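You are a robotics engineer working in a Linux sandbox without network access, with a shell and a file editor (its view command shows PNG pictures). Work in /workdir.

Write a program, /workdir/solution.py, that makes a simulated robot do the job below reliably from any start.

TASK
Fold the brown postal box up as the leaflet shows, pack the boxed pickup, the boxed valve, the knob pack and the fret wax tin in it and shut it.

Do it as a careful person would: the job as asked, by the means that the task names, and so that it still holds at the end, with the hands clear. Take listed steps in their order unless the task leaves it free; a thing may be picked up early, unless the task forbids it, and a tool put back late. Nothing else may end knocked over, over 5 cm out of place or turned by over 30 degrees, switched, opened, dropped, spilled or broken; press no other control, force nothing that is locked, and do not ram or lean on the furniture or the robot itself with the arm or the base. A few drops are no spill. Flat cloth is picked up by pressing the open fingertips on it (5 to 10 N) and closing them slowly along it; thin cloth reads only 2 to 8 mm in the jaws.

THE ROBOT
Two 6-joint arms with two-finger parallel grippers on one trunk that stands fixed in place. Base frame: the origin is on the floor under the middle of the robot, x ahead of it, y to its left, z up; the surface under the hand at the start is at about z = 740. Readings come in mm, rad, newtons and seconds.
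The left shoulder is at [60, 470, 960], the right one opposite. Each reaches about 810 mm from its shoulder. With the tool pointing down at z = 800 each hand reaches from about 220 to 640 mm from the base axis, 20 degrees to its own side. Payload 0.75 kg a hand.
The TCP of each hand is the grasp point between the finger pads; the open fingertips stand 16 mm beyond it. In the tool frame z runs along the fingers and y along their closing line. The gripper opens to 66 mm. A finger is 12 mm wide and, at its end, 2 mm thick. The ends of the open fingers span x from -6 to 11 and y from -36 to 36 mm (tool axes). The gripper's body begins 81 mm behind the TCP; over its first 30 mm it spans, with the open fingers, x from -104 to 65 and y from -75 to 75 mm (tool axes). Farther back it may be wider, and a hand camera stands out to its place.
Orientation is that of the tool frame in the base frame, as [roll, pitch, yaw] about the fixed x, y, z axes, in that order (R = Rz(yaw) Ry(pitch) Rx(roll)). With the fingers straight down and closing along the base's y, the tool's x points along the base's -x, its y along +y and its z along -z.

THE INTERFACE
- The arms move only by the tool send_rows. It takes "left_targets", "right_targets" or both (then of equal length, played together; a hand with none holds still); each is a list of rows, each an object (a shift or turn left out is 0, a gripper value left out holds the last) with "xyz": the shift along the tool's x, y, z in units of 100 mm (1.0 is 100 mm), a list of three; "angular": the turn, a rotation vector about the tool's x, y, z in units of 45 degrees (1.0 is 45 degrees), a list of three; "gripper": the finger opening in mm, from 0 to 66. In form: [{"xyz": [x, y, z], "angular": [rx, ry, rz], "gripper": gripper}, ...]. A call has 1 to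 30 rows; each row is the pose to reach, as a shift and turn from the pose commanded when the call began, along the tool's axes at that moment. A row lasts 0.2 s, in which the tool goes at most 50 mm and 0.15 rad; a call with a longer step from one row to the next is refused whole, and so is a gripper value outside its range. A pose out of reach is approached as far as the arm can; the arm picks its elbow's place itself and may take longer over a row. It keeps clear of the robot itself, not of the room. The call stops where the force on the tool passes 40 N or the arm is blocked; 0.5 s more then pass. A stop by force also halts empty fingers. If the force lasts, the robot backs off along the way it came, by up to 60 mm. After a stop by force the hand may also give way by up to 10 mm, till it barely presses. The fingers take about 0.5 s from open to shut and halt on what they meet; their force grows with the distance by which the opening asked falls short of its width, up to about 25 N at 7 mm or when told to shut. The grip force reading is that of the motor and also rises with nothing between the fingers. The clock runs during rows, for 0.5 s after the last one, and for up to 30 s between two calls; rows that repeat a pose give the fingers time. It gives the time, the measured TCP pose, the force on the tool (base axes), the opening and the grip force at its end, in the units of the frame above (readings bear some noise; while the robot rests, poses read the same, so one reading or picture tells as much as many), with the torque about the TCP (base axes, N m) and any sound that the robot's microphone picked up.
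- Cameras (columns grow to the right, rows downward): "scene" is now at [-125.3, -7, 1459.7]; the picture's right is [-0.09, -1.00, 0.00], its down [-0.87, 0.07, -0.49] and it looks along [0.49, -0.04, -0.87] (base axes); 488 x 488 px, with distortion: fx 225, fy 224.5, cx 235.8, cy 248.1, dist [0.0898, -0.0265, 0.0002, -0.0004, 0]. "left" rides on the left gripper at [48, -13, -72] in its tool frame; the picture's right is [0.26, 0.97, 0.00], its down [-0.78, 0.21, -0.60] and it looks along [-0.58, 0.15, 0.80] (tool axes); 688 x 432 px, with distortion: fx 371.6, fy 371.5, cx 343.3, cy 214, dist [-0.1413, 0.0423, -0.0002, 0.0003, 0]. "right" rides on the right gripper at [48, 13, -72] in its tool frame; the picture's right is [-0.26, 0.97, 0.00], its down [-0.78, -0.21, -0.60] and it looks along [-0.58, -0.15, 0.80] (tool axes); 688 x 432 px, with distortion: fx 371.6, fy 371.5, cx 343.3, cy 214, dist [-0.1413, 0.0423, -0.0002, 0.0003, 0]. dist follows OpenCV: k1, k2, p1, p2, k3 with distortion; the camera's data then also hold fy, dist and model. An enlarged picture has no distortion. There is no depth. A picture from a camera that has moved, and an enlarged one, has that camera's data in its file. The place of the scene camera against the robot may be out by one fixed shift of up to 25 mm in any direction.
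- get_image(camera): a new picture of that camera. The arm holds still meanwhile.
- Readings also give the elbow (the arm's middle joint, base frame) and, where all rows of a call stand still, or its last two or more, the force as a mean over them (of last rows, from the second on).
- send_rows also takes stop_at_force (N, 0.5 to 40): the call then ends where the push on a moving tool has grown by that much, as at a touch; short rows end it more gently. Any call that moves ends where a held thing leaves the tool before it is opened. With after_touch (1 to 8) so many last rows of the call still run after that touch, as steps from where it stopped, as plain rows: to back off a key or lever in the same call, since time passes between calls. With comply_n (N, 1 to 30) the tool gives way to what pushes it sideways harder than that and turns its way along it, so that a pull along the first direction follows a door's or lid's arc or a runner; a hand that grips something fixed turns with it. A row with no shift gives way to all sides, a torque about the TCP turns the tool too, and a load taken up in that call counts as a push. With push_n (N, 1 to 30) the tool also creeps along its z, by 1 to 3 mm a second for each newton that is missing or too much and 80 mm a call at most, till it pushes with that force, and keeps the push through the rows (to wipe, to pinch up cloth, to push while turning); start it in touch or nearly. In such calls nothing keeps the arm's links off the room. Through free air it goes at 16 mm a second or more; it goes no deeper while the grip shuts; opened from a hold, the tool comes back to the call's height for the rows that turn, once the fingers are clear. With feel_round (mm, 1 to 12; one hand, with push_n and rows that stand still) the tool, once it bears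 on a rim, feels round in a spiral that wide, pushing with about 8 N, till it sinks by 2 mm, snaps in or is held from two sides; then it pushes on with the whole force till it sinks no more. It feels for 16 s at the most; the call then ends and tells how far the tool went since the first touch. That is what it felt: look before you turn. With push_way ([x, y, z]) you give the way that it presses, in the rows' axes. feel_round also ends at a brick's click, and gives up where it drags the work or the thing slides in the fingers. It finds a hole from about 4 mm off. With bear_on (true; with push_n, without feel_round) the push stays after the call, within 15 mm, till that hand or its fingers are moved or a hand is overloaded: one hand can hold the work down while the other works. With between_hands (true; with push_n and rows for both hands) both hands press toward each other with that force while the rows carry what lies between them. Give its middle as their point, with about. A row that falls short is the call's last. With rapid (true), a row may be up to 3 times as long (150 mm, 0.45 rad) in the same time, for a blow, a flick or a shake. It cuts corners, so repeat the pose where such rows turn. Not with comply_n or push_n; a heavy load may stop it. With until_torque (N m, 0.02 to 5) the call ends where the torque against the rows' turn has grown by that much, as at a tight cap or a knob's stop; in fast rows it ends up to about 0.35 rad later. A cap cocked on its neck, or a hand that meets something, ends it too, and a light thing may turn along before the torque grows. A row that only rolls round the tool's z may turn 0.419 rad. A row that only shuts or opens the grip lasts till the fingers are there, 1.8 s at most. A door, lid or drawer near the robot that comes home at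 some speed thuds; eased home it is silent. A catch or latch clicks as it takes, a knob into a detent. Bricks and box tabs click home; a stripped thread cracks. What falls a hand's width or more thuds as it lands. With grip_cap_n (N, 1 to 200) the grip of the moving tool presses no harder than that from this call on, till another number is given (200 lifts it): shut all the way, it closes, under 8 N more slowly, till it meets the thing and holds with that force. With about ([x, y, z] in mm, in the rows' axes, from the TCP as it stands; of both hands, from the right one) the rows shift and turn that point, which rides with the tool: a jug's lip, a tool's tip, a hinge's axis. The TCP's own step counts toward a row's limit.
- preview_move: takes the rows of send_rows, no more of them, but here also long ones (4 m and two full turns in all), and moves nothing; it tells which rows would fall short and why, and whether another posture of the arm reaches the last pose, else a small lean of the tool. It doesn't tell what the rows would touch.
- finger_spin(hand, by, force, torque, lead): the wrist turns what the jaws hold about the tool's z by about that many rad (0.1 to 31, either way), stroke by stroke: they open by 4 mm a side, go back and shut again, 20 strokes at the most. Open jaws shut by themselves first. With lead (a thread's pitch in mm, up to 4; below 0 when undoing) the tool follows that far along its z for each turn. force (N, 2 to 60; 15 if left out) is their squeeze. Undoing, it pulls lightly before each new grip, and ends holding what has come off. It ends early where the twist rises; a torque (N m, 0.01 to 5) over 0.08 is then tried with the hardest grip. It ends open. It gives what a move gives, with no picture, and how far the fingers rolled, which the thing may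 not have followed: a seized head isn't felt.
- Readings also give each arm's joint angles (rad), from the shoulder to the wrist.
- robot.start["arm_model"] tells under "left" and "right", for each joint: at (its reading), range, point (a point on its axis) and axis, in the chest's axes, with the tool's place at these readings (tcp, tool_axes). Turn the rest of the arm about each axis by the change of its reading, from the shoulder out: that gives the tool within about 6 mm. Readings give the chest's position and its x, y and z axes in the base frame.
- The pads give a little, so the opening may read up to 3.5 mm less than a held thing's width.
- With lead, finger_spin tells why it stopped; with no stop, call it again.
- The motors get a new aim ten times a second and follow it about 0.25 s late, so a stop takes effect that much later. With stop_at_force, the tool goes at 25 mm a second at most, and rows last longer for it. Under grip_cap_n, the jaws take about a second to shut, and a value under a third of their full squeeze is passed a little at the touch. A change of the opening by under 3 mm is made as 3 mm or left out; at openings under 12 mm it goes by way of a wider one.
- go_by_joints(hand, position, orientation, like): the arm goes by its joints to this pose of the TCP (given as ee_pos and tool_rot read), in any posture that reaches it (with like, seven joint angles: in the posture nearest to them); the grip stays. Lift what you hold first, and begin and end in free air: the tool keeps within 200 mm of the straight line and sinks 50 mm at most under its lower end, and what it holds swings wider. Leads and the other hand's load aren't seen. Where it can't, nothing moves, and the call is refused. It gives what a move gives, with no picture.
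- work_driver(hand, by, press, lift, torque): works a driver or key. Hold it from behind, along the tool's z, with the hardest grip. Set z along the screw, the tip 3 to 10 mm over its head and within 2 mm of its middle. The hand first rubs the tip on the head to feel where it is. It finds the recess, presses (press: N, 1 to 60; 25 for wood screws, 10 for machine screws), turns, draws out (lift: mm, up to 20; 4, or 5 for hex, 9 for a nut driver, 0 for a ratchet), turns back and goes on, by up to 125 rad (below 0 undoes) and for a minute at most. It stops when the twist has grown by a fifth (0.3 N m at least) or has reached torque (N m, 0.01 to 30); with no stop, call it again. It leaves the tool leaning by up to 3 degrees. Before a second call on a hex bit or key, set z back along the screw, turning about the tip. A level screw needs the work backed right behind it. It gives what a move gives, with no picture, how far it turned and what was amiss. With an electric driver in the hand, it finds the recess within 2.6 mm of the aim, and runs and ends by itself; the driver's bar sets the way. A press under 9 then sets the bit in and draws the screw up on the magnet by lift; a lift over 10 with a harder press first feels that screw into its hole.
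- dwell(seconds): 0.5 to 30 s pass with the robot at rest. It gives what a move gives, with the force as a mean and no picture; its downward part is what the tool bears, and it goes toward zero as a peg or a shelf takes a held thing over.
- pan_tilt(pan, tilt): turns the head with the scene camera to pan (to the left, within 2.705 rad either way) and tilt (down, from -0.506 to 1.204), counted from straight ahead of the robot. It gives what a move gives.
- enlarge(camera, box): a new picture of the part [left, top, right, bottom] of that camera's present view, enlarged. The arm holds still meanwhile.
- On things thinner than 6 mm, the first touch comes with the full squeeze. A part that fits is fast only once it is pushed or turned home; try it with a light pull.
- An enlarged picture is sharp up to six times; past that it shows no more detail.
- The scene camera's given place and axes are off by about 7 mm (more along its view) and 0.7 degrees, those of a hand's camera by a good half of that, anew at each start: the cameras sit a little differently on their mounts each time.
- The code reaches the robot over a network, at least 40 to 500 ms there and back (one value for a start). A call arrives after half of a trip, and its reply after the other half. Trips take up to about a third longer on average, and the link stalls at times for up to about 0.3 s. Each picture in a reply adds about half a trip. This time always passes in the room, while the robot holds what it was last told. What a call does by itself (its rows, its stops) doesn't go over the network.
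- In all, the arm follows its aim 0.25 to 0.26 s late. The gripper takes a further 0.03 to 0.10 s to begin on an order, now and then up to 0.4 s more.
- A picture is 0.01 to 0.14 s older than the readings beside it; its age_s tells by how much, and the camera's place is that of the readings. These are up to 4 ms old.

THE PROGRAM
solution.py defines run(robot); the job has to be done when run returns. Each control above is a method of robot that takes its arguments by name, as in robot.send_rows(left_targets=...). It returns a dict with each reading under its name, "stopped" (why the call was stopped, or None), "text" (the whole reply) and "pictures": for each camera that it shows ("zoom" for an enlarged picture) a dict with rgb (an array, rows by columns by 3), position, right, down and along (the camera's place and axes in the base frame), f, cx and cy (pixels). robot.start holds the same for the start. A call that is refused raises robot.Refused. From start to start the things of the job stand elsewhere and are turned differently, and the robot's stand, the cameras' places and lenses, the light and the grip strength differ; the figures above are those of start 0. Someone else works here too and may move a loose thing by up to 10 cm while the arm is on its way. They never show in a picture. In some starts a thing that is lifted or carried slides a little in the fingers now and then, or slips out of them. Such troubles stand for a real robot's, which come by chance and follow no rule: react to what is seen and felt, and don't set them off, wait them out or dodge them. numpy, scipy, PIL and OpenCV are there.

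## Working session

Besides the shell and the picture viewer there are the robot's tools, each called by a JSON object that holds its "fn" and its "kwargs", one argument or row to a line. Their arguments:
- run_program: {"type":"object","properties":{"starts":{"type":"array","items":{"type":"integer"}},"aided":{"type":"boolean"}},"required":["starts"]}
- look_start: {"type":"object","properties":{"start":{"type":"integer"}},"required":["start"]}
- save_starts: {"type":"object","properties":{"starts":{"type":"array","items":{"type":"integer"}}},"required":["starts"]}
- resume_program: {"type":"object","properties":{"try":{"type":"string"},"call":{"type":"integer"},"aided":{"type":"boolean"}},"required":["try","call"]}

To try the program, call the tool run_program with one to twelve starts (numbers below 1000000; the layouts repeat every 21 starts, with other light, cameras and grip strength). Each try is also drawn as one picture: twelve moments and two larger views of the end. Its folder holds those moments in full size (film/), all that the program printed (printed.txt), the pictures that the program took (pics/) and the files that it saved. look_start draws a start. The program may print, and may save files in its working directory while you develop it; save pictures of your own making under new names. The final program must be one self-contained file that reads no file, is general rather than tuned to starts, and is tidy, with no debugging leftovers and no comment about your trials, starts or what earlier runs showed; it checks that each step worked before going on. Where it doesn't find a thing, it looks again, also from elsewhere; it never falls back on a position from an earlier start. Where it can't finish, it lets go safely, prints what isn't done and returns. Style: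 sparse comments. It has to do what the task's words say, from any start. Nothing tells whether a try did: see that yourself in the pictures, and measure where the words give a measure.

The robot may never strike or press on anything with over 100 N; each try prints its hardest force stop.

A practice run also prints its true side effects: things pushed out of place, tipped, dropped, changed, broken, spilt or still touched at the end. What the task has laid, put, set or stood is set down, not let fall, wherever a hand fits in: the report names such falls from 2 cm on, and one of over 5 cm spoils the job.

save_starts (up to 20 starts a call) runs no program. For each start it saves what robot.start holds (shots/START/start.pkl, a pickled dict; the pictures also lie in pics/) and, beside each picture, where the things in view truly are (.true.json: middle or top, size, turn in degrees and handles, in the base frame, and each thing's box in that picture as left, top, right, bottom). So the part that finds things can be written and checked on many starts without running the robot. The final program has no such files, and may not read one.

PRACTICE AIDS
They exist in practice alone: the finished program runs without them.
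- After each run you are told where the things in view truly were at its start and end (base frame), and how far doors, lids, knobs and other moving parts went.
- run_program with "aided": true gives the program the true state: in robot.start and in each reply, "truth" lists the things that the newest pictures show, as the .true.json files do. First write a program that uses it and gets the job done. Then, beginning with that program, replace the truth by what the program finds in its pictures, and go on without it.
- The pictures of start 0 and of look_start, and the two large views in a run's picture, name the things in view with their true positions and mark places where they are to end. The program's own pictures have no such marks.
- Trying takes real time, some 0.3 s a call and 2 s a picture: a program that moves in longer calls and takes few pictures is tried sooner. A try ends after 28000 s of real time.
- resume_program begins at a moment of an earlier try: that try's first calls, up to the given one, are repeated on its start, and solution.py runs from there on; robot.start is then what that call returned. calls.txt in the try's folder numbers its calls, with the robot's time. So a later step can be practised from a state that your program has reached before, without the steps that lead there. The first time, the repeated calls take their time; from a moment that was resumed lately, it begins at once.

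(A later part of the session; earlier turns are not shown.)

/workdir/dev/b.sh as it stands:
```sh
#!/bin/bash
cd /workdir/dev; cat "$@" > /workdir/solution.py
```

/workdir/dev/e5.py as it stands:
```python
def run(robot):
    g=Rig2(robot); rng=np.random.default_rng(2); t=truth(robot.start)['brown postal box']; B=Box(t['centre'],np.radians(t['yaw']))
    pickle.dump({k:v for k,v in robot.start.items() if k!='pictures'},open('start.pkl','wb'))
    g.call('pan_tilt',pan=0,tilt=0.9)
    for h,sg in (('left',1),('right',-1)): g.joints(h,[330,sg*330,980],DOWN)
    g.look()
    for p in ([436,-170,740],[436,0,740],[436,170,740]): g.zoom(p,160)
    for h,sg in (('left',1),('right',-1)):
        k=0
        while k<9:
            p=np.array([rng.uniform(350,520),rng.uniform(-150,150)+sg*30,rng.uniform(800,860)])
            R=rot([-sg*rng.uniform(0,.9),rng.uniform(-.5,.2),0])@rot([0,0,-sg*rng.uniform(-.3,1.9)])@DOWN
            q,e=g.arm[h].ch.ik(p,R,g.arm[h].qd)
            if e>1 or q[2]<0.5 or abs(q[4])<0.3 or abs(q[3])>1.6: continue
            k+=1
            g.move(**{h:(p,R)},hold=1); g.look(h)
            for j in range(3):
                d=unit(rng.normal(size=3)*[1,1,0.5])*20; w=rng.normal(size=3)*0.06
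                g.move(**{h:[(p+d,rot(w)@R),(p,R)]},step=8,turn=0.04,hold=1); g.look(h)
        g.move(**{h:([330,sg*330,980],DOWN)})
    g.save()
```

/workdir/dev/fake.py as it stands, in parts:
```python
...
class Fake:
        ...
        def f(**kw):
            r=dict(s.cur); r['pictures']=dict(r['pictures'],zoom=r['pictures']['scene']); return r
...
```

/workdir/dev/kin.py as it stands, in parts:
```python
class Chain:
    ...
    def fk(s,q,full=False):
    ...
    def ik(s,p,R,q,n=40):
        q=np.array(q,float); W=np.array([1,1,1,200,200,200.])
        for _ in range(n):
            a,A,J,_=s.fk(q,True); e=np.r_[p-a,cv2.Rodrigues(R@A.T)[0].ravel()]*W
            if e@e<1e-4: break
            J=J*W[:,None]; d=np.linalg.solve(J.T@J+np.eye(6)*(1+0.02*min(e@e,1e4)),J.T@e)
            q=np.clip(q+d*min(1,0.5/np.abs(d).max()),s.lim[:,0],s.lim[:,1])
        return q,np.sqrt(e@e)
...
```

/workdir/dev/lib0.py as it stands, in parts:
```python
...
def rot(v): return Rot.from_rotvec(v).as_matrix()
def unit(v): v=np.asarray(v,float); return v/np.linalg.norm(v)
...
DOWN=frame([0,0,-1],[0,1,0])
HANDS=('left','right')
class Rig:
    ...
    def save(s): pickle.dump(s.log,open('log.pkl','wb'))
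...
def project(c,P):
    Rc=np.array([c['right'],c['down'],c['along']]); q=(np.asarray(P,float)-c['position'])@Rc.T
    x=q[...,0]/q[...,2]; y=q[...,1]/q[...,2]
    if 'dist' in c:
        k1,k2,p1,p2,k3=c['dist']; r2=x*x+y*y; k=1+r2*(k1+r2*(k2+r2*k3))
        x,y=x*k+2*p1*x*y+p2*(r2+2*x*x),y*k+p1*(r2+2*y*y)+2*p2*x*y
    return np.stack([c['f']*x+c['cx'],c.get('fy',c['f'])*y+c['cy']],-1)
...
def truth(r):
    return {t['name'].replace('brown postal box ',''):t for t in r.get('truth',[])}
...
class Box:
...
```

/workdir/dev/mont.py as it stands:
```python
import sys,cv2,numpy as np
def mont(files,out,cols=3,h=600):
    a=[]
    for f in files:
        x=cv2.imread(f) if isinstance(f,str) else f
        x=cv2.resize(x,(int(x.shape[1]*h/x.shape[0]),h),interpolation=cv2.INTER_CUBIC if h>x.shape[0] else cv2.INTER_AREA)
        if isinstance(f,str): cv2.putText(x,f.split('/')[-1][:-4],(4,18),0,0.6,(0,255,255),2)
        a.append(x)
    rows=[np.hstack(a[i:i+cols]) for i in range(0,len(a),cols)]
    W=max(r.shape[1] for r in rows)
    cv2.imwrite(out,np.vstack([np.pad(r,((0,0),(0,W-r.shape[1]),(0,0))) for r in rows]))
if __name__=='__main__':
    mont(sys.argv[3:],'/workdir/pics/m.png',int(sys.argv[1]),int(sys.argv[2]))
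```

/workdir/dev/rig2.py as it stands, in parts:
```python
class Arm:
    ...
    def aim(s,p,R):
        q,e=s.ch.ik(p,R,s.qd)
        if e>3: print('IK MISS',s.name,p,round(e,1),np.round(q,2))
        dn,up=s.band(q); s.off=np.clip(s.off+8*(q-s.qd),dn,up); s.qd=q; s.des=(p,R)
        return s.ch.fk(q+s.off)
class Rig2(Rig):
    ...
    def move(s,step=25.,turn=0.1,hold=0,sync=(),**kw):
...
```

{"fn": "run_program", "kwargs": {
  "starts": [0,9],
  "aided": true
}}

```text
start 0: the program crashed; ended at 89 s after 50 calls; force stops 0; side effects: none; picture: runs/010_start0/film.png
truly, at the start (base frame, mm): brown postal box middle [436.0, -85.0, 741.0], turned 2.0 degrees; boxed pickup middle [492.0, -532.0, 752.0], turned 61.0 degrees; brown postal box inside top [436.0, -83.0, 743.0], turned 2.0 degrees; boxed valve middle [292.0, -380.0, 753.0], turned 47.0 degrees; knob pack middle [282.0, 264.0, 751.0], turned 91.0 degrees; fret wax tin middle [428.0, 317.0, 750.0], turned -113.0 degrees; brown postal box left lid wing middle [316.0, 125.0, 741.0], turned to 0.0 degrees (shut 90.0, open 0.0); brown postal box left back ear middle [309.0, 18.0, 741.0], turned to 0.0 degrees (shut 90.0, open 0.0); brown postal box lid middle [428.0, 126.0, 741.0], turned to 0.0 degrees (shut 90.0, open 0.0); brown postal box back wall middle [432.0, 23.0, 741.0], turned to -0.0 degrees (shut 90.0, open 0.0); brown postal box inner wall middle [443.0, -252.0, 741.0], turned to -0.0 degrees (shut 90.0, open 0.0); brown postal box wall top middle [442.0, -223.0, 741.0], turned to -0.0 degrees (shut 90.0, open 0.0); brown postal box lid flap middle [424.0, 225.0, 741.0], turned to 0.0 degrees (shut 90.0, open 0.0); brown postal box left side middle [313.0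, -90.0, 741.0], turned to 0.0 degrees (shut 90.0, open 0.0); brown postal box front wall middle [440.0, -193.0, 741.0], turned to -0.0 degrees (shut 90.0, open 0.0); brown postal box right lid wing middle [540.0, 134.0, 741.0], turned to 0.0 degrees (shut 90.0, open 0.0)
truly, at the end (base frame, mm): brown postal box middle [436.0, -85.0, 741.0], turned 2.0 degrees; boxed pickup middle [492.0, -532.0, 752.0], turned 61.0 degrees; brown postal box inside top [436.0, -83.0, 743.0], turned 2.0 degrees; boxed valve middle [292.0, -380.0, 753.0], turned 47.0 degrees; knob pack middle [282.0, 264.0, 751.0], turned 91.0 degrees; fret wax tin middle [428.0, 317.0, 750.0], turned -113.0 degrees; brown postal box left side middle [313.0, -90.0, 741.0], turned to 0.0 degrees (shut 90.0, open 0.0); brown postal box back wall middle [432.0, 23.0, 741.0], turned to -0.0 degrees (shut 90.0, open 0.0); brown postal box front wall middle [440.0, -193.0, 741.0], turned to -0.0 degrees (shut 90.0, open 0.0); brown postal box left back ear middle [309.0, 18.0, 741.0], turned to 0.0 degrees (shut 90.0, open 0.0); brown postal box left front ear middle [317.0, -197.0, 741.0], turned to -0.0 degrees (shut 90.0, open 0.0); brown postal box wall top middle [442.0, -223.0, 741.0], turned to -0.0 degrees (shut 90.0, open 0.0); brown postal box right side middle [559.0, -80.0, 741.0], turned to 0.0 degrees (shut 90.0, open 0.0); brown postal box inner wall middle [443.0, -252.0, 741.0], turned to -0.0 degrees (shut 90.0, open 0.0); brown postal box right back ear middle [555.0, 27.0, 741.0], turned to 0.0 degrees (shut 90.0, open 0.0); brown postal box right front ear middle [563.0, -188.0, 741.0], turned to -0.0 degrees (shut 90.0, open 0.0)
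truly, parts that move: brown postal box left lid wing turns from 90 (shut) to 0 (open) degrees: 0 at the start, 0 to 0 on the way, 0 at the end; brown postal box left back ear turns from 90 (shut) to 0 (open) degrees: 0 at the start, 0 to 0 on the way, 0 at the end; brown postal box lid turns from 90 (shut) to 0 (open) degrees: 0 at the start, 0 to 0 on the way, 0 at the end; brown postal box back wall turns from 90 (shut) to 0 (open) degrees: -0 at the start, -0 to -0 on the way, -0 at the end; brown postal box inner wall turns from 90 (shut) to 0 (open) degrees: -0 at the start, -0 to -0 on the way, -0 at the end; brown postal box wall top turns from 90 (shut) to 0 (open) degrees: -0 at the start, -0 to -0 on the way, -0 at the end; brown postal box lid flap turns from 90 (shut) to 0 (open) degrees: 0 at the start, 0 to 0 on the way, 0 at the end; brown postal box left side turns from 90 (shut) to 0 (open) degrees: 0 at the start, 0 to 0 on the way, 0 at the end
left [482.1   3.9 840. ] 66.1 [ 0.8  1.2  0.   0.2  1.7 -0.1]
IK MISS left [485.7   3.2 845.6] 64.5 [ 0.8  1.2  0.   0.2  1.6 -0.1]
IK MISS left [482.1   3.9 840. ] 66.1 [ 0.8  1.2  0.   0.2  1.7 -0.1]
IK MISS left [478.5   4.6 834.5] 70.0 [ 0.8  1.2  0.   0.1  1.7 -0.1]
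IK MISS left [474.8   5.3 828.9] 75.6 [ 0.8  1.2  0.   0.1  1.8 -0.1]
IK MISS left [470.1  -3.6 828. ] 77.4 [0.8 1.2 0.  0.2 1.7 0. ]
IK MISS left [465.4 -12.5 827. ] 80.8 [0.8 1.2 0.  0.2 1.7 0.1]
IK MISS left [460.6 -21.4 826.1] 84.7 [0.8 1.2 0.  0.3 1.7 0.2]
IK MISS left [455.9 -30.3 825.2] 88.7 [0.8 1.2 0.  0.3 1.7 0.3]
IK MISS left [451.1 -39.2 824.2] 92.8 [0.8 1.2 0.  0.3 1.6 0.4]
IK MISS left [446.4 -48.1 823.3] 96.8 [0.8 1.2 0.  0.4 1.6 0.5]
IK MISS left [441.7 -57.  822.3] 100.8 [0.8 1.2 0.  0.4 1.6 0.6]
IK MISS left [436.9 -65.9 821.4] 104.8 [0.8 1.2 0.  0.4 1.6 0.7]
IK MISS left [432.2 -74.8 820.4] 109.1 [0.8 1.2 0.  0.5 1.6 0.8]
IK MISS left [427.4 -83.7 819.5] 113.7 [0.8 1.2 0.  0.5 1.6 0.9]
IK MISS left [422.7 -92.6 818.5] 118.7 [0.9 1.2 0.  0.5 1.6 1. ]
IK MISS left [ 418.  -101.5  817.6] 124.2 [0.9 1.2 0.  0.5 1.6 1.2]
IK MISS left [ 413.2 -110.4  816.6] 130.2 [0.9 1.2 0.  0.5 1.6 1.3]
IK MISS left [ 414.  -114.3  816.6] 128.5 [0.9 1.2 0.  0.5 1.5 1.2]
IK MISS left [ 414.9 -118.3  816.5] 132.8 [0.9 1.2 0.  0.6 1.4 1.2]
IK MISS left [ 415.7 -122.2  816.4] 141.3 [0.9 1.2 0.  0.6 1.4 1.1]
IK MISS left [ 416.5 -126.1  816.3] 152.4 [0.9 1.2 0.  0.6 1.3 1.1]
IK MISS left [ 417.3 -130.   816.2] 104.5 [0.9 1.2 0.2 0.7 1.2 1. ]
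IK MISS left [ 416.5 -126.1  816.3] 89.3 [0.9 1.2 0.2 0.7 1.2 1. ]
IK MISS left [ 415.7 -122.2  816.4] 49.1 [0.9 1.2 0.3 0.7 1.1 1. ]
Traceback (most recent call last):
  File "solution.py", line 200, in run
    g.move(**{h:[(p+d,rot(w)@R),(p,R)]},step=8,turn=0.04,hold=1); g.look(h)
    ~~~~~~^^^^^^^^^^^^^^^^^^^^^^^^^^^^^^^^^^^^^^^^^^^^^^^^^^^^^^
  File "solution.py", line 171, in move
    r=s.call('send_rows',**args,**kw)
  File "solution.py", line 20, in call
    r=getattr(s.r,name)(**kw); s.n+=1
Refused: row 5 steps farther than a row can; nothing moved

start 9: the program crashed; ended at 92 s after 50 calls; force stops 0; side effects: none; picture: runs/010_start9/film.png
truly, at the start (base frame, mm): brown postal box middle [444.0, -95.0, 741.0], turned 8.0 degrees; boxed pickup middle [516.0, -432.0, 752.0], turned 54.0 degrees; brown postal box inside top [444.0, -93.0, 743.0], turned 8.0 degrees; boxed valve middle [452.0, -350.0, 753.0], turned -175.0 degrees; knob pack middle [548.0, 350.0, 751.0], turned -88.0 degrees; fret wax tin middle [415.0, 296.0, 750.0], turned -13.0 degrees; brown postal box left front ear middle [337.0, -219.0, 741.0], turned to -0.0 degrees (shut 90.0, open 0.0); brown postal box front wall middle [459.0, -202.0, 741.0], turned to -0.0 degrees (shut 90.0, open 0.0); brown postal box left side middle [322.0, -112.0, 741.0], turned to 0.0 degrees (shut 90.0, open 0.0); brown postal box wall top middle [463.0, -232.0, 741.0], turned to -0.0 degrees (shut 90.0, open 0.0); brown postal box inner wall middle [468.0, -261.0, 741.0], turned to -0.0 degrees (shut 90.0, open 0.0); brown postal box left lid wing middle [302.0, 102.0, 741.0], turned to 0.0 degrees (shut 90.0, open 0.0); brown postal box left back ear middle [307.0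, -6.0, 741.0], turned to 0.0 degrees (shut 90.0, open 0.0); brown postal box right front ear middle [581.0, -184.0, 741.0], turned to -0.0 degrees (shut 90.0, open 0.0); brown postal box back wall middle [428.0, 12.0, 741.0], turned to -0.0 degrees (shut 90.0, open 0.0); brown postal box lid middle [414.0, 114.0, 741.0], turned to 0.0 degrees (shut 90.0, open 0.0)
truly, at the end (base frame, mm): brown postal box middle [444.0, -95.0, 741.0], turned 8.0 degrees; boxed pickup middle [516.0, -432.0, 752.0], turned 54.0 degrees; brown postal box inside top [444.0, -93.0, 743.0], turned 8.0 degrees; boxed valve middle [452.0, -350.0, 753.0], turned -175.0 degrees; knob pack middle [548.0, 350.0, 751.0], turned -88.0 degrees; fret wax tin middle [415.0, 296.0, 750.0], turned -13.0 degrees; brown postal box left side middle [322.0, -112.0, 741.0], turned to 0.0 degrees (shut 90.0, open 0.0); brown postal box back wall middle [428.0, 12.0, 741.0], turned to -0.0 degrees (shut 90.0, open 0.0); brown postal box left back ear middle [307.0, -6.0, 741.0], turned to 0.0 degrees (shut 90.0, open 0.0); brown postal box front wall middle [459.0, -202.0, 741.0], turned to -0.0 degrees (shut 90.0, open 0.0); brown postal box left front ear middle [337.0, -219.0, 741.0], turned to -0.0 degrees (shut 90.0, open 0.0); brown postal box wall top middle [463.0, -232.0, 741.0], turned to -0.0 degrees (shut 90.0, open 0.0); brown postal box right side middle [566.0, -77.0, 741.0], turned to 0.0 degrees (shut 90.0, open 0.0); brown postal box right back ear middle [550.0, 29.0, 741.0], turned to 0.0 degrees (shut 90.0, open 0.0); brown postal box lid middle [414.0, 114.0, 741.0], turned to 0.0 degrees (shut 90.0, open 0.0); brown postal box inner wall middle [468.0, -261.0, 741.0], turned to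 -0.0 degrees (shut 90.0, open 0.0)
truly, parts that move: brown postal box left front ear turns from 90 (shut) to 0 (open) degrees: -0 at the start, -0 to -0 on the way, -0 at the end; brown postal box front wall turns from 90 (shut) to 0 (open) degrees: -0 at the start, -0 to -0 on the way, -0 at the end; brown postal box left side turns from 90 (shut) to 0 (open) degrees: 0 at the start, 0 to 0 on the way, 0 at the end; brown postal box wall top turns from 90 (shut) to 0 (open) degrees: -0 at the start, -0 to -0 on the way, -0 at the end; brown postal box inner wall turns from 90 (shut) to 0 (open) degrees: -0 at the start, -0 to -0 on the way, -0 at the end; brown postal box left lid wing turns from 90 (shut) to 0 (open) degrees: 0 at the start, 0 to 0 on the way, 0 at the end; brown postal box left back ear turns from 90 (shut) to 0 (open) degrees: 0 at the start, 0 to 0 on the way, 0 at the end; brown postal box right front ear turns from 90 (shut) to 0 (open) degrees: -0 at the start, -0 to -0 on the way, -0 at the end
left [482.1   3.9 840. ] 66.1 [ 0.8  1.2  0.   0.2  1.7 -0.1]
IK MISS left [485.7   3.2 845.6] 64.6 [ 0.8  1.2  0.   0.2  1.6 -0.1]
IK MISS left [482.1   3.9 840. ] 66.1 [ 0.8  1.2  0.   0.2  1.7 -0.1]
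IK MISS left [478.5   4.6 834.5] 70.1 [ 0.8  1.2  0.   0.1  1.7 -0.1]
IK MISS left [474.8   5.3 828.9] 75.6 [ 0.8  1.2  0.   0.1  1.8 -0.1]
IK MISS left [470.1  -3.6 828. ] 77.5 [0.8 1.2 0.  0.2 1.7 0. ]
IK MISS left [465.4 -12.5 827. ] 80.8 [0.8 1.2 0.  0.2 1.7 0.1]
IK MISS left [460.6 -21.4 826.1] 84.7 [0.8 1.2 0.  0.3 1.7 0.2]
IK MISS left [455.9 -30.3 825.2] 88.8 [0.8 1.2 0.  0.3 1.7 0.3]
IK MISS left [451.1 -39.2 824.2] 92.8 [0.8 1.2 0.  0.3 1.6 0.4]
IK MISS left [446.4 -48.1 823.3] 96.9 [0.8 1.2 0.  0.4 1.6 0.5]
IK MISS left [441.7 -57.  822.3] 100.9 [0.8 1.2 0.  0.4 1.6 0.6]
IK MISS left [436.9 -65.9 821.4] 104.9 [0.8 1.2 0.  0.4 1.6 0.7]
IK MISS left [432.2 -74.8 820.4] 109.1 [0.8 1.2 0.  0.5 1.6 0.8]
IK MISS left [427.4 -83.7 819.5] 113.7 [0.8 1.2 0.  0.5 1.6 0.9]
IK MISS left [422.7 -92.6 818.5] 118.7 [0.9 1.2 0.  0.5 1.6 1. ]
IK MISS left [ 418.  -101.5  817.6] 124.2 [0.9 1.2 0.  0.5 1.6 1.2]
IK MISS left [ 413.2 -110.4  816.6] 130.2 [0.9 1.2 0.  0.5 1.6 1.3]
IK MISS left [ 414.  -114.3  816.6] 128.5 [0.9 1.2 0.  0.5 1.5 1.2]
IK MISS left [ 414.9 -118.3  816.5] 132.8 [0.9 1.2 0.  0.6 1.4 1.2]
IK MISS left [ 415.7 -122.2  816.4] 141.4 [0.9 1.2 0.  0.6 1.4 1.1]
IK MISS left [ 416.5 -126.1  816.3] 152.5 [0.9 1.2 0.  0.6 1.3 1.1]
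IK MISS left [ 417.3 -130.   816.2] 104.1 [0.9 1.2 0.2 0.7 1.2 1. ]
IK MISS left [ 416.5 -126.1  816.3] 89.2 [0.9 1.2 0.2 0.7 1.2 1. ]
IK MISS left [ 415.7 -122.2  816.4] 49.4 [0.9 1.2 0.3 0.7 1.1 1. ]
Traceback (most recent call last):
  File "solution.py", line 200, in run
    g.move(**{h:[(p+d,rot(w)@R),(p,R)]},step=8,turn=0.04,hold=1); g.look(h)
    ~~~~~~^^^^^^^^^^^^^^^^^^^^^^^^^^^^^^^^^^^^^^^^^^^^^^^^^^^^^^
  File "solution.py", line 171, in move
    r=s.call('send_rows',**args,**kw)
  File "solution.py", line 20, in call
    r=getattr(s.r,name)(**kw); s.n+=1
Refused: row 5 steps farther than a row can; nothing moved
```

```bash
cd /workdir/dev; cat >> rig2.py <<'E'
    def transit(s,**kw):
        ways={}
        for h in HANDS:
            if h in kw:
                t=kw.pop(h); a=s.arm[h]; q,e=a.ch.ik(t[0],t[1],natural(a,t[0],t[1]))
                if e>2: raise RuntimeError(f'unreachable {h} {t[0]} {e}')
                ways[h]=(a,q,t)
        n=max(int(np.abs(q-a.qd).max()/0.07)+1 for a,q,t in ways.values())
        return s.move(**{h:[(*a.ch.fk(a.qd+(q-a.qd)*k/n),t[2] if len(t)>2 else None) for k in range(1,n+1)] for h,(a,q,t) in ways.items()},step=36,turn=0.125,**kw)
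def natural(a,p,R):
    w=np.asarray(p)-200*R[:,2]; sh=a.ch.pt[1]; sg=1 if a.name=='right' else -1
    q=np.array([sg*np.arctan2(w[1]-sh[1],w[0]-sh[0]),0.5,1.3,0,1.2,0])
    best=None
    for q6 in (0,1.6,-1.6):
        q[5]=q6; x,e=a.ch.ik(p,R,q); c=e+abs(x[3])+(5 if x[4]<0 else 0)
        if best is None or c<best[0]: best=(c,x)
    return best[1]
def guarded(f):
    def run(robot):
        g=Rig2(robot)
        pickle.dump({k:v for k,v in robot.start.items() if k!='pictures'},open('start.pkl','wb'))
        try: f(robot,g)
        finally: g.save()
    return run
E
python3 - <<'E'
s=open('e5.py').read()
s=s.replace("def run(robot):\n    g=Rig2(robot); ","@guarded\ndef run(robot,g):\n    ")
s=s.replace("q,e=g.arm[h].ch.ik(p,R,g.arm[h].qd)","q,e=g.arm[h].ch.ik(p,R,natural(g.arm[h],p,R))").replace("q[2]<0.5","q[2]<0.8 or q[1]>1.05")
s=s.replace("g.move(**{h:(p,R)},hold=1)","g.transit(**{h:(p,R)},hold=1)").replace("g.move(**{h:([330,sg*330,980],DOWN)})","g.transit(**{h:([330,sg*330,980],DOWN)})")
open('e5.py','w').write(s)
s=open('rig2.py').read()
s=s.replace("if e>3: print('IK MISS',s.name,p,round(e,1),np.round(q,2))","if e>3: raise RuntimeError(f'IK MISS {s.name} {p} {e:.1f} {np.round(q,2).tolist()}')")
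open('rig2.py','w').write(s)
E
./b.sh lib0.py kin.py rig2.py e5.py; python3 fake.py 0 | grep -c -i miss; python3 fake.py 9 | grep -c -i miss
```

```text
0
0
```

{"fn": "run_program", "kwargs": {
  "starts": [0,9],
  "aided": true
}}

```text
start 0: the program ran to its end; ended at 267 s after 154 calls; force stops 0; side effects: none; picture: runs/011_start0/film.png
truly, at the start (base frame, mm): brown postal box middle [436.0, -85.0, 741.0], turned 2.0 degrees; boxed pickup middle [492.0, -532.0, 752.0], turned 61.0 degrees; brown postal box inside top [436.0, -83.0, 743.0], turned 2.0 degrees; boxed valve middle [292.0, -380.0, 753.0], turned 47.0 degrees; knob pack middle [282.0, 264.0, 751.0], turned 91.0 degrees; fret wax tin middle [428.0, 317.0, 750.0], turned -113.0 degrees; brown postal box left lid wing middle [316.0, 125.0, 741.0], turned to 0.0 degrees (shut 90.0, open 0.0); brown postal box left back ear middle [309.0, 18.0, 741.0], turned to 0.0 degrees (shut 90.0, open 0.0); brown postal box lid middle [428.0, 126.0, 741.0], turned to 0.0 degrees (shut 90.0, open 0.0); brown postal box back wall middle [432.0, 23.0, 741.0], turned to -0.0 degrees (shut 90.0, open 0.0); brown postal box inner wall middle [443.0, -252.0, 741.0], turned to -0.0 degrees (shut 90.0, open 0.0); brown postal box wall top middle [442.0, -223.0, 741.0], turned to -0.0 degrees (shut 90.0, open 0.0); brown postal box lid flap middle [424.0, 225.0, 741.0], turned to 0.0 degrees (shut 90.0, open 0.0); brown postal box left side middle [313.0, -90.0, 741.0], turned to 0.0 degrees (shut 90.0, open 0.0); brown postal box front wall middle [440.0, -193.0, 741.0], turned to -0.0 degrees (shut 90.0, open 0.0); brown postal box right lid wing middle [540.0, 134.0, 741.0],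 turned to 0.0 degrees (shut 90.0, open 0.0)
truly, at the end (base frame, mm): brown postal box middle [436.0, -85.0, 741.0], turned 2.0 degrees; boxed pickup middle [492.0, -532.0, 752.0], turned 61.0 degrees; brown postal box inside top [436.0, -83.0, 743.0], turned 2.0 degrees; boxed valve middle [292.0, -380.0, 753.0], turned 47.0 degrees; knob pack middle [282.0, 264.0, 751.0], turned 91.0 degrees; fret wax tin middle [428.0, 317.0, 750.0], turned -113.0 degrees; brown postal box inner wall middle [443.0, -252.0, 741.0], turned to -0.0 degrees (shut 90.0, open 0.0); brown postal box left front ear middle [317.0, -197.0, 741.0], turned to -0.0 degrees (shut 90.0, open 0.0); brown postal box lid flap middle [424.0, 225.0, 741.0], turned to 0.0 degrees (shut 90.0, open 0.0); brown postal box wall top middle [442.0, -223.0, 741.0], turned to -0.0 degrees (shut 90.0, open 0.0); brown postal box front wall middle [440.0, -193.0, 741.0], turned to -0.0 degrees (shut 90.0, open 0.0); brown postal box left lid wing middle [316.0, 125.0, 741.0], turned to 0.0 degrees (shut 90.0, open 0.0); brown postal box lid middle [428.0, 126.0, 741.0], turned to 0.0 degrees (shut 90.0, open 0.0); brown postal box left side middle [313.0, -90.0, 741.0], turned to 0.0 degrees (shut 90.0, open 0.0); brown postal box right front ear middle [563.0, -188.0, 741.0], turned to -0.0 degrees (shut 90.0, open 0.0); brown postal box right lid wing middle [540.0, 134.0, 741.0], turned to 0.0 degrees (shut 90.0, open 0.0)
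truly, parts that move: brown postal box left lid wing turns from 90 (shut) to 0 (open) degrees: 0 at the start, 0 to 0 on the way, 0 at the end; brown postal box left back ear turns from 90 (shut) to 0 (open) degrees: 0 at the start, 0 to 0 on the way, 0 at the end; brown postal box lid turns from 90 (shut) to 0 (open) degrees: 0 at the start, 0 to 0 on the way, 0 at the end; brown postal box back wall turns from 90 (shut) to 0 (open) degrees: -0 at the start, -0 to -0 on the way, -0 at the end; brown postal box inner wall turns from 90 (shut) to 0 (open) degrees: -0 at the start, -0 to -0 on the way, -0 at the end; brown postal box wall top turns from 90 (shut) to 0 (open) degrees: -0 at the start, -0 to -0 on the way, -0 at the end; brown postal box lid flap turns from 90 (shut) to 0 (open) degrees: 0 at the start, 0 to 0 on the way, 0 at the end; brown postal box left side turns from 90 (shut) to 0 (open) degrees: 0 at the start, 0 to 0 on the way, 0 at the end

start 9: the program ran to its end; ended at 276 s after 154 calls; force stops 0; side effects: none; picture: runs/011_start9/film.png
truly, at the start (base frame, mm): brown postal box middle [444.0, -95.0, 741.0], turned 8.0 degrees; boxed pickup middle [516.0, -432.0, 752.0], turned 54.0 degrees; brown postal box inside top [444.0, -93.0, 743.0], turned 8.0 degrees; boxed valve middle [452.0, -350.0, 753.0], turned -175.0 degrees; knob pack middle [548.0, 350.0, 751.0], turned -88.0 degrees; fret wax tin middle [415.0, 296.0, 750.0], turned -13.0 degrees; brown postal box left front ear middle [337.0, -219.0, 741.0], turned to -0.0 degrees (shut 90.0, open 0.0); brown postal box front wall middle [459.0, -202.0, 741.0], turned to -0.0 degrees (shut 90.0, open 0.0); brown postal box left side middle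 [322.0, -112.0, 741.0], turned to 0.0 degrees (shut 90.0, open 0.0); brown postal box wall top middle [463.0, -232.0, 741.0], turned to -0.0 degrees (shut 90.0, open 0.0); brown postal box inner wall middle [468.0, -261.0, 741.0], turned to -0.0 degrees (shut 90.0, open 0.0); brown postal box left lid wing middle [302.0, 102.0, 741.0], turned to 0.0 degrees (shut 90.0, open 0.0); brown postal box left back ear middle [307.0, -6.0, 741.0], turned to 0.0 degrees (shut 90.0, open 0.0); brown postal box right front ear middle [581.0, -184.0, 741.0], turned to -0.0 degrees (shut 90.0, open 0.0); brown postal box back wall middle [428.0, 12.0, 741.0], turned to -0.0 degrees (shut 90.0, open 0.0); brown postal box lid middle [414.0, 114.0, 741.0], turned to 0.0 degrees (shut 90.0, open 0.0)
truly, at the end (base frame, mm): brown postal box middle [444.0, -95.0, 741.0], turned 8.0 degrees; boxed pickup middle [516.0, -432.0, 752.0], turned 54.0 degrees; brown postal box inside top [444.0, -93.0, 743.0], turned 8.0 degrees; boxed valve middle [452.0, -350.0, 753.0], turned -175.0 degrees; knob pack middle [548.0, 350.0, 751.0], turned -88.0 degrees; fret wax tin middle [415.0, 296.0, 750.0], turned -13.0 degrees; brown postal box left front ear middle [337.0, -219.0, 741.0], turned to -0.0 degrees (shut 90.0, open 0.0); brown postal box lid flap middle [400.0, 212.0, 741.0], turned to 0.0 degrees (shut 90.0, open 0.0); brown postal box inner wall middle [468.0, -261.0, 741.0], turned to -0.0 degrees (shut 90.0, open 0.0); brown postal box wall top middle [463.0, -232.0, 741.0], turned to -0.0 degrees (shut 90.0, open 0.0); brown postal box front wall middle [459.0, -202.0, 741.0], turned to -0.0 degrees (shut 90.0, open 0.0); brown postal box left side middle [322.0, -112.0,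 741.0], turned to 0.0 degrees (shut 90.0, open 0.0); brown postal box left lid wing middle [302.0, 102.0, 741.0], turned to 0.0 degrees (shut 90.0, open 0.0); brown postal box lid middle [414.0, 114.0, 741.0], turned to 0.0 degrees (shut 90.0, open 0.0); brown postal box right lid wing middle [525.0, 134.0, 741.0], turned to 0.0 degrees (shut 90.0, open 0.0); brown postal box right front ear middle [581.0, -184.0, 741.0], turned to -0.0 degrees (shut 90.0, open 0.0)
truly, parts that move: brown postal box left front ear turns from 90 (shut) to 0 (open) degrees: -0 at the start, -0 to -0 on the way, -0 at the end; brown postal box front wall turns from 90 (shut) to 0 (open) degrees: -0 at the start, -0 to -0 on the way, -0 at the end; brown postal box left side turns from 90 (shut) to 0 (open) degrees: 0 at the start, 0 to 0 on the way, 0 at the end; brown postal box wall top turns from 90 (shut) to 0 (open) degrees: -0 at the start, -0 to -0 on the way, -0 at the end; brown postal box inner wall turns from 90 (shut) to 0 (open) degrees: -0 at the start, -0 to -0 on the way, -0 at the end; brown postal box left lid wing turns from 90 (shut) to 0 (open) degrees: 0 at the start, 0 to 0 on the way, 0 at the end; brown postal box left back ear turns from 90 (shut) to 0 (open) degrees: 0 at the start, 0 to 0 on the way, 0 at the end; brown postal box right front ear turns from 90 (shut) to 0 (open) degrees: -0 at the start, -0 to -0 on the way, -0 at the end
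```

```bash
cd /workdir; python3 dev/mont.py 4 300 $(ls runs/011_start0/pics/*left.png | awk 'NR%4==2' | head -8) $(ls runs/011_start9/pics/*right.png | awk 'NR%4==2' | head -8)
```

```text
(no output)
```

View /workdir/pics/m.png

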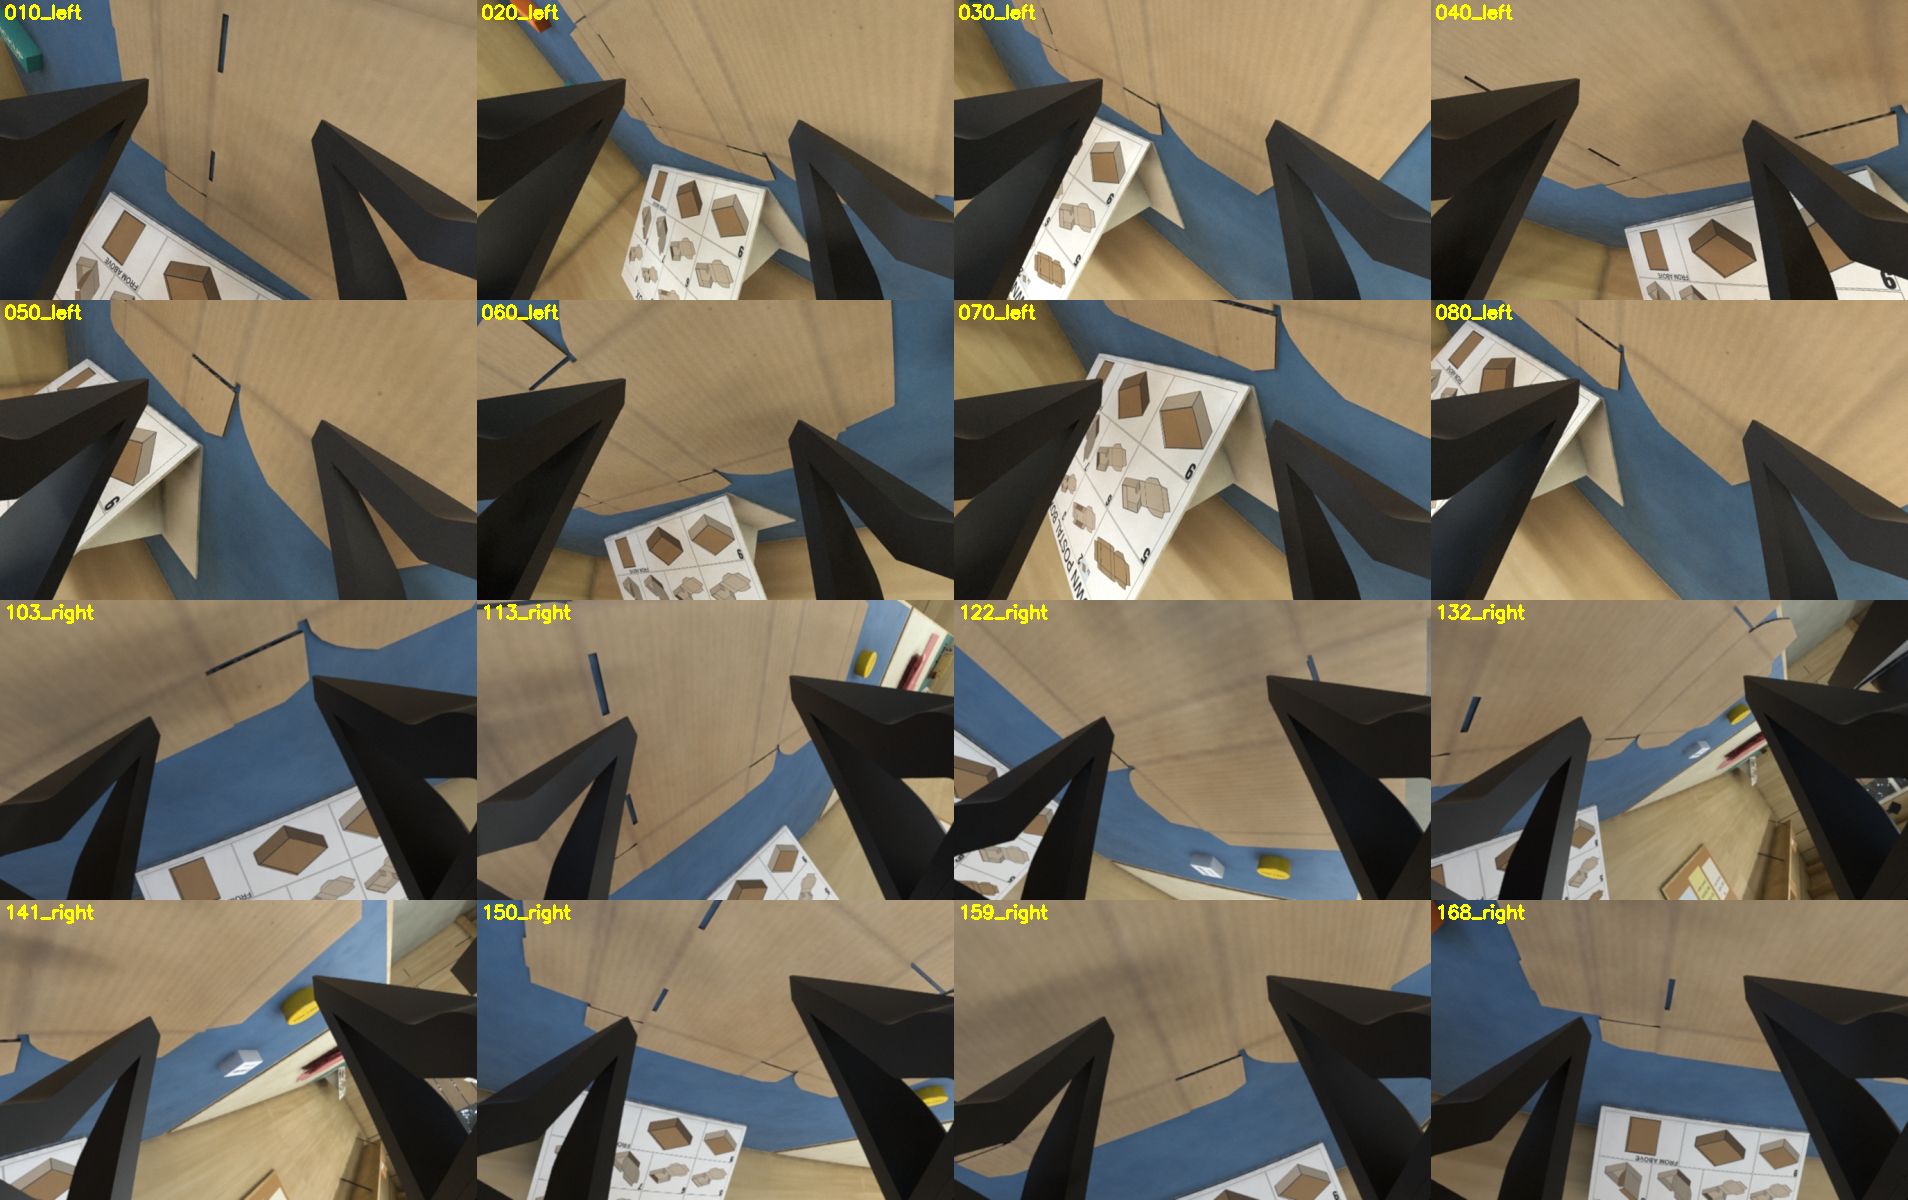

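```bash
cd /workdir/dev
cat > outline.py <<'E'
exec(open('lib0.py').read()); exec(open('kin.py').read())
from scipy.ndimage import map_coordinates
HALF=[(0,-193.4),(36,-193.4),(38,-196.3),(70,-196.3),(72,-193.4),(91.7,-193.4),(94.5,-134.4),(98,-134.4),(99.3,-134.4),(99.3,-138),(137,-138),(148,-118),(148,-79.5),(149.7,-79.5),(149.7,79.5),(148,79.5),(148,118),(137,138),(99.3,138),(99.3,134.7),(93,134.7),(93,141),(100,142.5),(109,149),(118,159),(127,173),(136.5,191),(136.5,263),(93,280),(93,287.5),(87,287.5),(75,332.1),(0,332.1)]
SLOT=[(35,-78),(35,-73),(72,-73),(72,-78)]
def segs():
    S=[]
    for sg in (1,-1):
        for poly,closed in ((HALF,0),(SLOT,1)):
            P=np.array(poly+poly[:closed],float)
            for i,(a,b) in enumerate(zip(P[:-1],P[1:])):
                d=unit(b-a); n=np.array([d[1],-d[0]])
                S.append((a*[sg,1],b*[sg,1],n*[sg,1],i+100*closed))
    return S
def samples(step=3):
    P=[];N=[];T=[];I=[]
    for a,b,n,i in segs():
        L=np.linalg.norm(b-a)
        if L<4: continue
        k=max(1,int((L-2)/step))
        for t in (np.arange(k)+.5)/k: P.append(np.r_[a+(b-a)*(1+t*(L-2))/L,0]); N.append(np.r_[n,0]); T.append(np.r_[unit(b-a),0]); I.append(i)
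    return map(np.array,(P,N,T,I))
def moved(c,x,pivot):
    Q=rot(x[3:]); d=dict(c); d['position']=pivot+Q@(c['position']-pivot)+x[:3]
    for k in('right','down','along'): d[k]=Q@c[k]
    return d
def feat(c):
    im=cv2.GaussianBlur(c['rgb'].astype(np.float32),(0,0),0.7)
    return (im[...,0]-im[...,2])/(im.sum(-1)+30), im.mean(-1)
def fit(c,B,pivot,sig=(8,0.06),ranges=(60,40,25,15,8,5,4,4),step=3):
    P,N,T,I=samples(step); Pw=P@B.R.T+B.c; Nw=N@B.R.T; Tw=T@B.R.T
    F,L=feat(c); h,w=F.shape; x=np.zeros(6); W=np.diag(1/np.r_[[sig[0]]*3,[sig[1]]*3]**2)
    for rg in ranges:
        cc=moved(c,x,pivot); v=Pw-cc['position']
        Q=Pw+np.outer(np.where((v*Nw).sum(1)>0,2.9,0.3),[0,0,1])
        q=(Q-cc['position'])@np.array([cc['right'],cc['down'],cc['along']]).T
        u=project(cc,Q); t=project(cc,Q+Tw*.5)-u; n=np.stack([t[:,1],-t[:,0]],1); n/=np.linalg.norm(n,axis=1)[:,None]
        sc=((project(cc,Q+Nw*.5)-u)*n).sum(1)*2; n*=np.sign(sc)[:,None]
        ok=(q[:,2]>20)&(np.hypot(q[:,0],q[:,1])<1.25*q[:,2])&(u[:,0]>2)&(u[:,0]<w-3)&(u[:,1]>2)&(u[:,1]<h-3)
        if rg>10: ok&=I<100
        s=np.arange(-rg-4,rg+4.1,0.5); g=u[:,None]+n[:,None]*s[None,:,None]
        f=map_coordinates(F,[g[...,1],g[...,0]],order=1,mode='nearest'); l=map_coordinates(L,[g[...,1],g[...,0]],order=1,mode='nearest')
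        a,b=f[:,:-16],f[:,16:]
        cand=(a>0.07)&(b<-0.06)&(l[:,16:]>25)&(l[:,:-16]>40)
        gr=np.where(cand,f[:,7:-9]-f[:,9:-7],0)/(1+(s[8:-8]/rg)**2)
        k=gr.argmax(1); ok&=gr.max(1)>0.02
        idx=np.clip(k[:,None]+np.arange(-3,4),0,gr.shape[1]-1); ww=np.take_along_axis(np.maximum(f[:,7:-9]-f[:,9:-7],0),idx,1)**2+1e-12
        d=(ww*s[8:-8][idx]).sum(1)/ww.sum(1); tg=u+n*d[:,None]
        for it in range(5):
            res=lambda x:((project(moved(c,x,pivot),Q[ok])-tg[ok])*n[ok]).sum(1)
            r=res(x); J=np.stack([(res(x+e)-r)/e.sum() for e in np.diag([.01]*3+[1e-5]*3)],1)
            s0=max(0.7,rg/6); wt=1/(1+(r/s0)**2)**2/s0**2/3
            H=J.T@(J*wt[:,None])+W; x=x-np.linalg.solve(H,J.T@(wt*r)+W@x)
    return x,np.linalg.inv(H),dict(u=u[ok],tg=tg[ok],r=r,I=I[ok],mm=-r/np.abs(sc[ok]),all=u)
def exact_box(th):
    b=th['brown postal box']; loc={'left side':(-96.6,0),'right side':(96.6,0),'front wall':(0,-81.6),'back wall':(0,81.7),'lid':(0,134.7),'lid flap':(0,287.5),'wall top':(0,-134.4),'inner wall':(0,-141.4),'left lid wing':(-91.8,211.4),'right lid wing':(91.8,211.4)}
    A=np.array([(0,0)]+[v for k,v in loc.items() if k in th]); Z=np.array([b['centre'][:2]]+[th[k]['pivot'][:2] for k in loc if k in th])
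    a,z=(A-A.mean(0))@[1,1j],(Z-Z.mean(0))@[1,1j]; yaw=np.angle((z*a.conj()).sum())
    return Box(Z.mean(0)-rot([0,0,yaw])[:2,:2]@A.mean(0),yaw)
if __name__=='__main__':
    import collections
    acc=collections.defaultdict(list)
    for run in ('011_start0','011_start9'):
        log=pickle.load(open(f'../runs/{run}/log.pkl','rb')); B=exact_box(truth(log[3][3]))
        for l in log:
            if l[1]=='enlarge':
                c=l[3]['pictures']['zoom']; x,C,o=fit(c,B,B.c,sig=(10,0.012),ranges=(25,15,8,5,4,4),step=1.5)
                print(run,x[:3],np.degrees(x[3:]),len(o['r']),np.median(abs(o['r'])).round(2))
                for i,m in zip(o['I'],o['mm']): acc[i].append(m)
    for i in sorted(acc): print(i,(HALF[i],HALF[i+1]) if i<100 else SLOT[i-100],len(acc[i]),np.median(acc[i]).round(2),end=' | ')
E
python3 outline.py
```

```text
011_start0 [-5.7  3.6 -2.2] [0.5 0.4 0.1] 594 0.17
011_start0 [-3.3  3.1 -6.1] [ 0.1 -0.  -0.2] 498 0.24
011_start0 [-3.8  2.  -3.4] [0.4 0.5 0.3] 490 0.2
011_start9 [  9.4   1.6 -10.8] [-0.3  0.5 -0.3] 529 0.15
011_start9 [ 13.4   0.3 -16.2] [-0.1 -0.2 -0.2] 313 0.17
011_start9 [ 12.3   0.4 -12.5] [-0.5  0.6 -0.3] 383 0.16
0 ((0, -193.4), (36, -193.4)) 88 -0.05 | 2 ((38, -196.3), (70, -196.3)) 80 0.02 | 4 ((72, -193.4), (91.7, -193.4)) 44 -0.06 | 5 ((91.7, -193.4), (94.5, -134.4)) 149 -0.32 | 9 ((99.3, -138), (137, -138)) 92 0.69 | 10 ((137, -138), (148, -118)) 52 0.56 | 11 ((148, -118), (148, -79.5)) 115 -0.06 | 13 ((149.7, -79.5), (149.7, 79.5)) 634 0.02 | 15 ((148, 79.5), (148, 118)) 114 -0.38 | 16 ((148, 118), (137, 138)) 78 -0.05 | 17 ((137, 138), (99.3, 138)) 175 0.07 | 19 ((99.3, 134.7), (93, 134.7)) 11 0.94 | 20 ((93, 134.7), (93, 141)) 15 -0.87 | 21 ((93, 141), (100, 142.5)) 24 0.57 | 22 ((100, 142.5), (109, 149)) 48 0.86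 | 23 ((109, 149), (118, 159)) 56 1.18 | 24 ((118, 159), (127, 173)) 63 1.14 | 25 ((127, 173), (136.5, 191)) 72 0.87 | 26 ((136.5, 191), (136.5, 263)) 244 0.12 | 27 ((136.5, 263), (93, 280)) 97 0.24 | 28 ((93, 280), (93, 287.5)) 12 -0.59 | 29 ((93, 287.5), (87, 287.5)) 8 0.62 | 30 ((87, 287.5), (75, 332.1)) 116 -0.09 | 31 ((75, 332.1), (0, 332.1)) 192 -0.03 | 100 (35, -78) 6 -0.25 | 101 (35, -73) 119 0.02 | 102 (72, -73) 8 0.31 | 103 (72, -78) 95 0.91 | 
```

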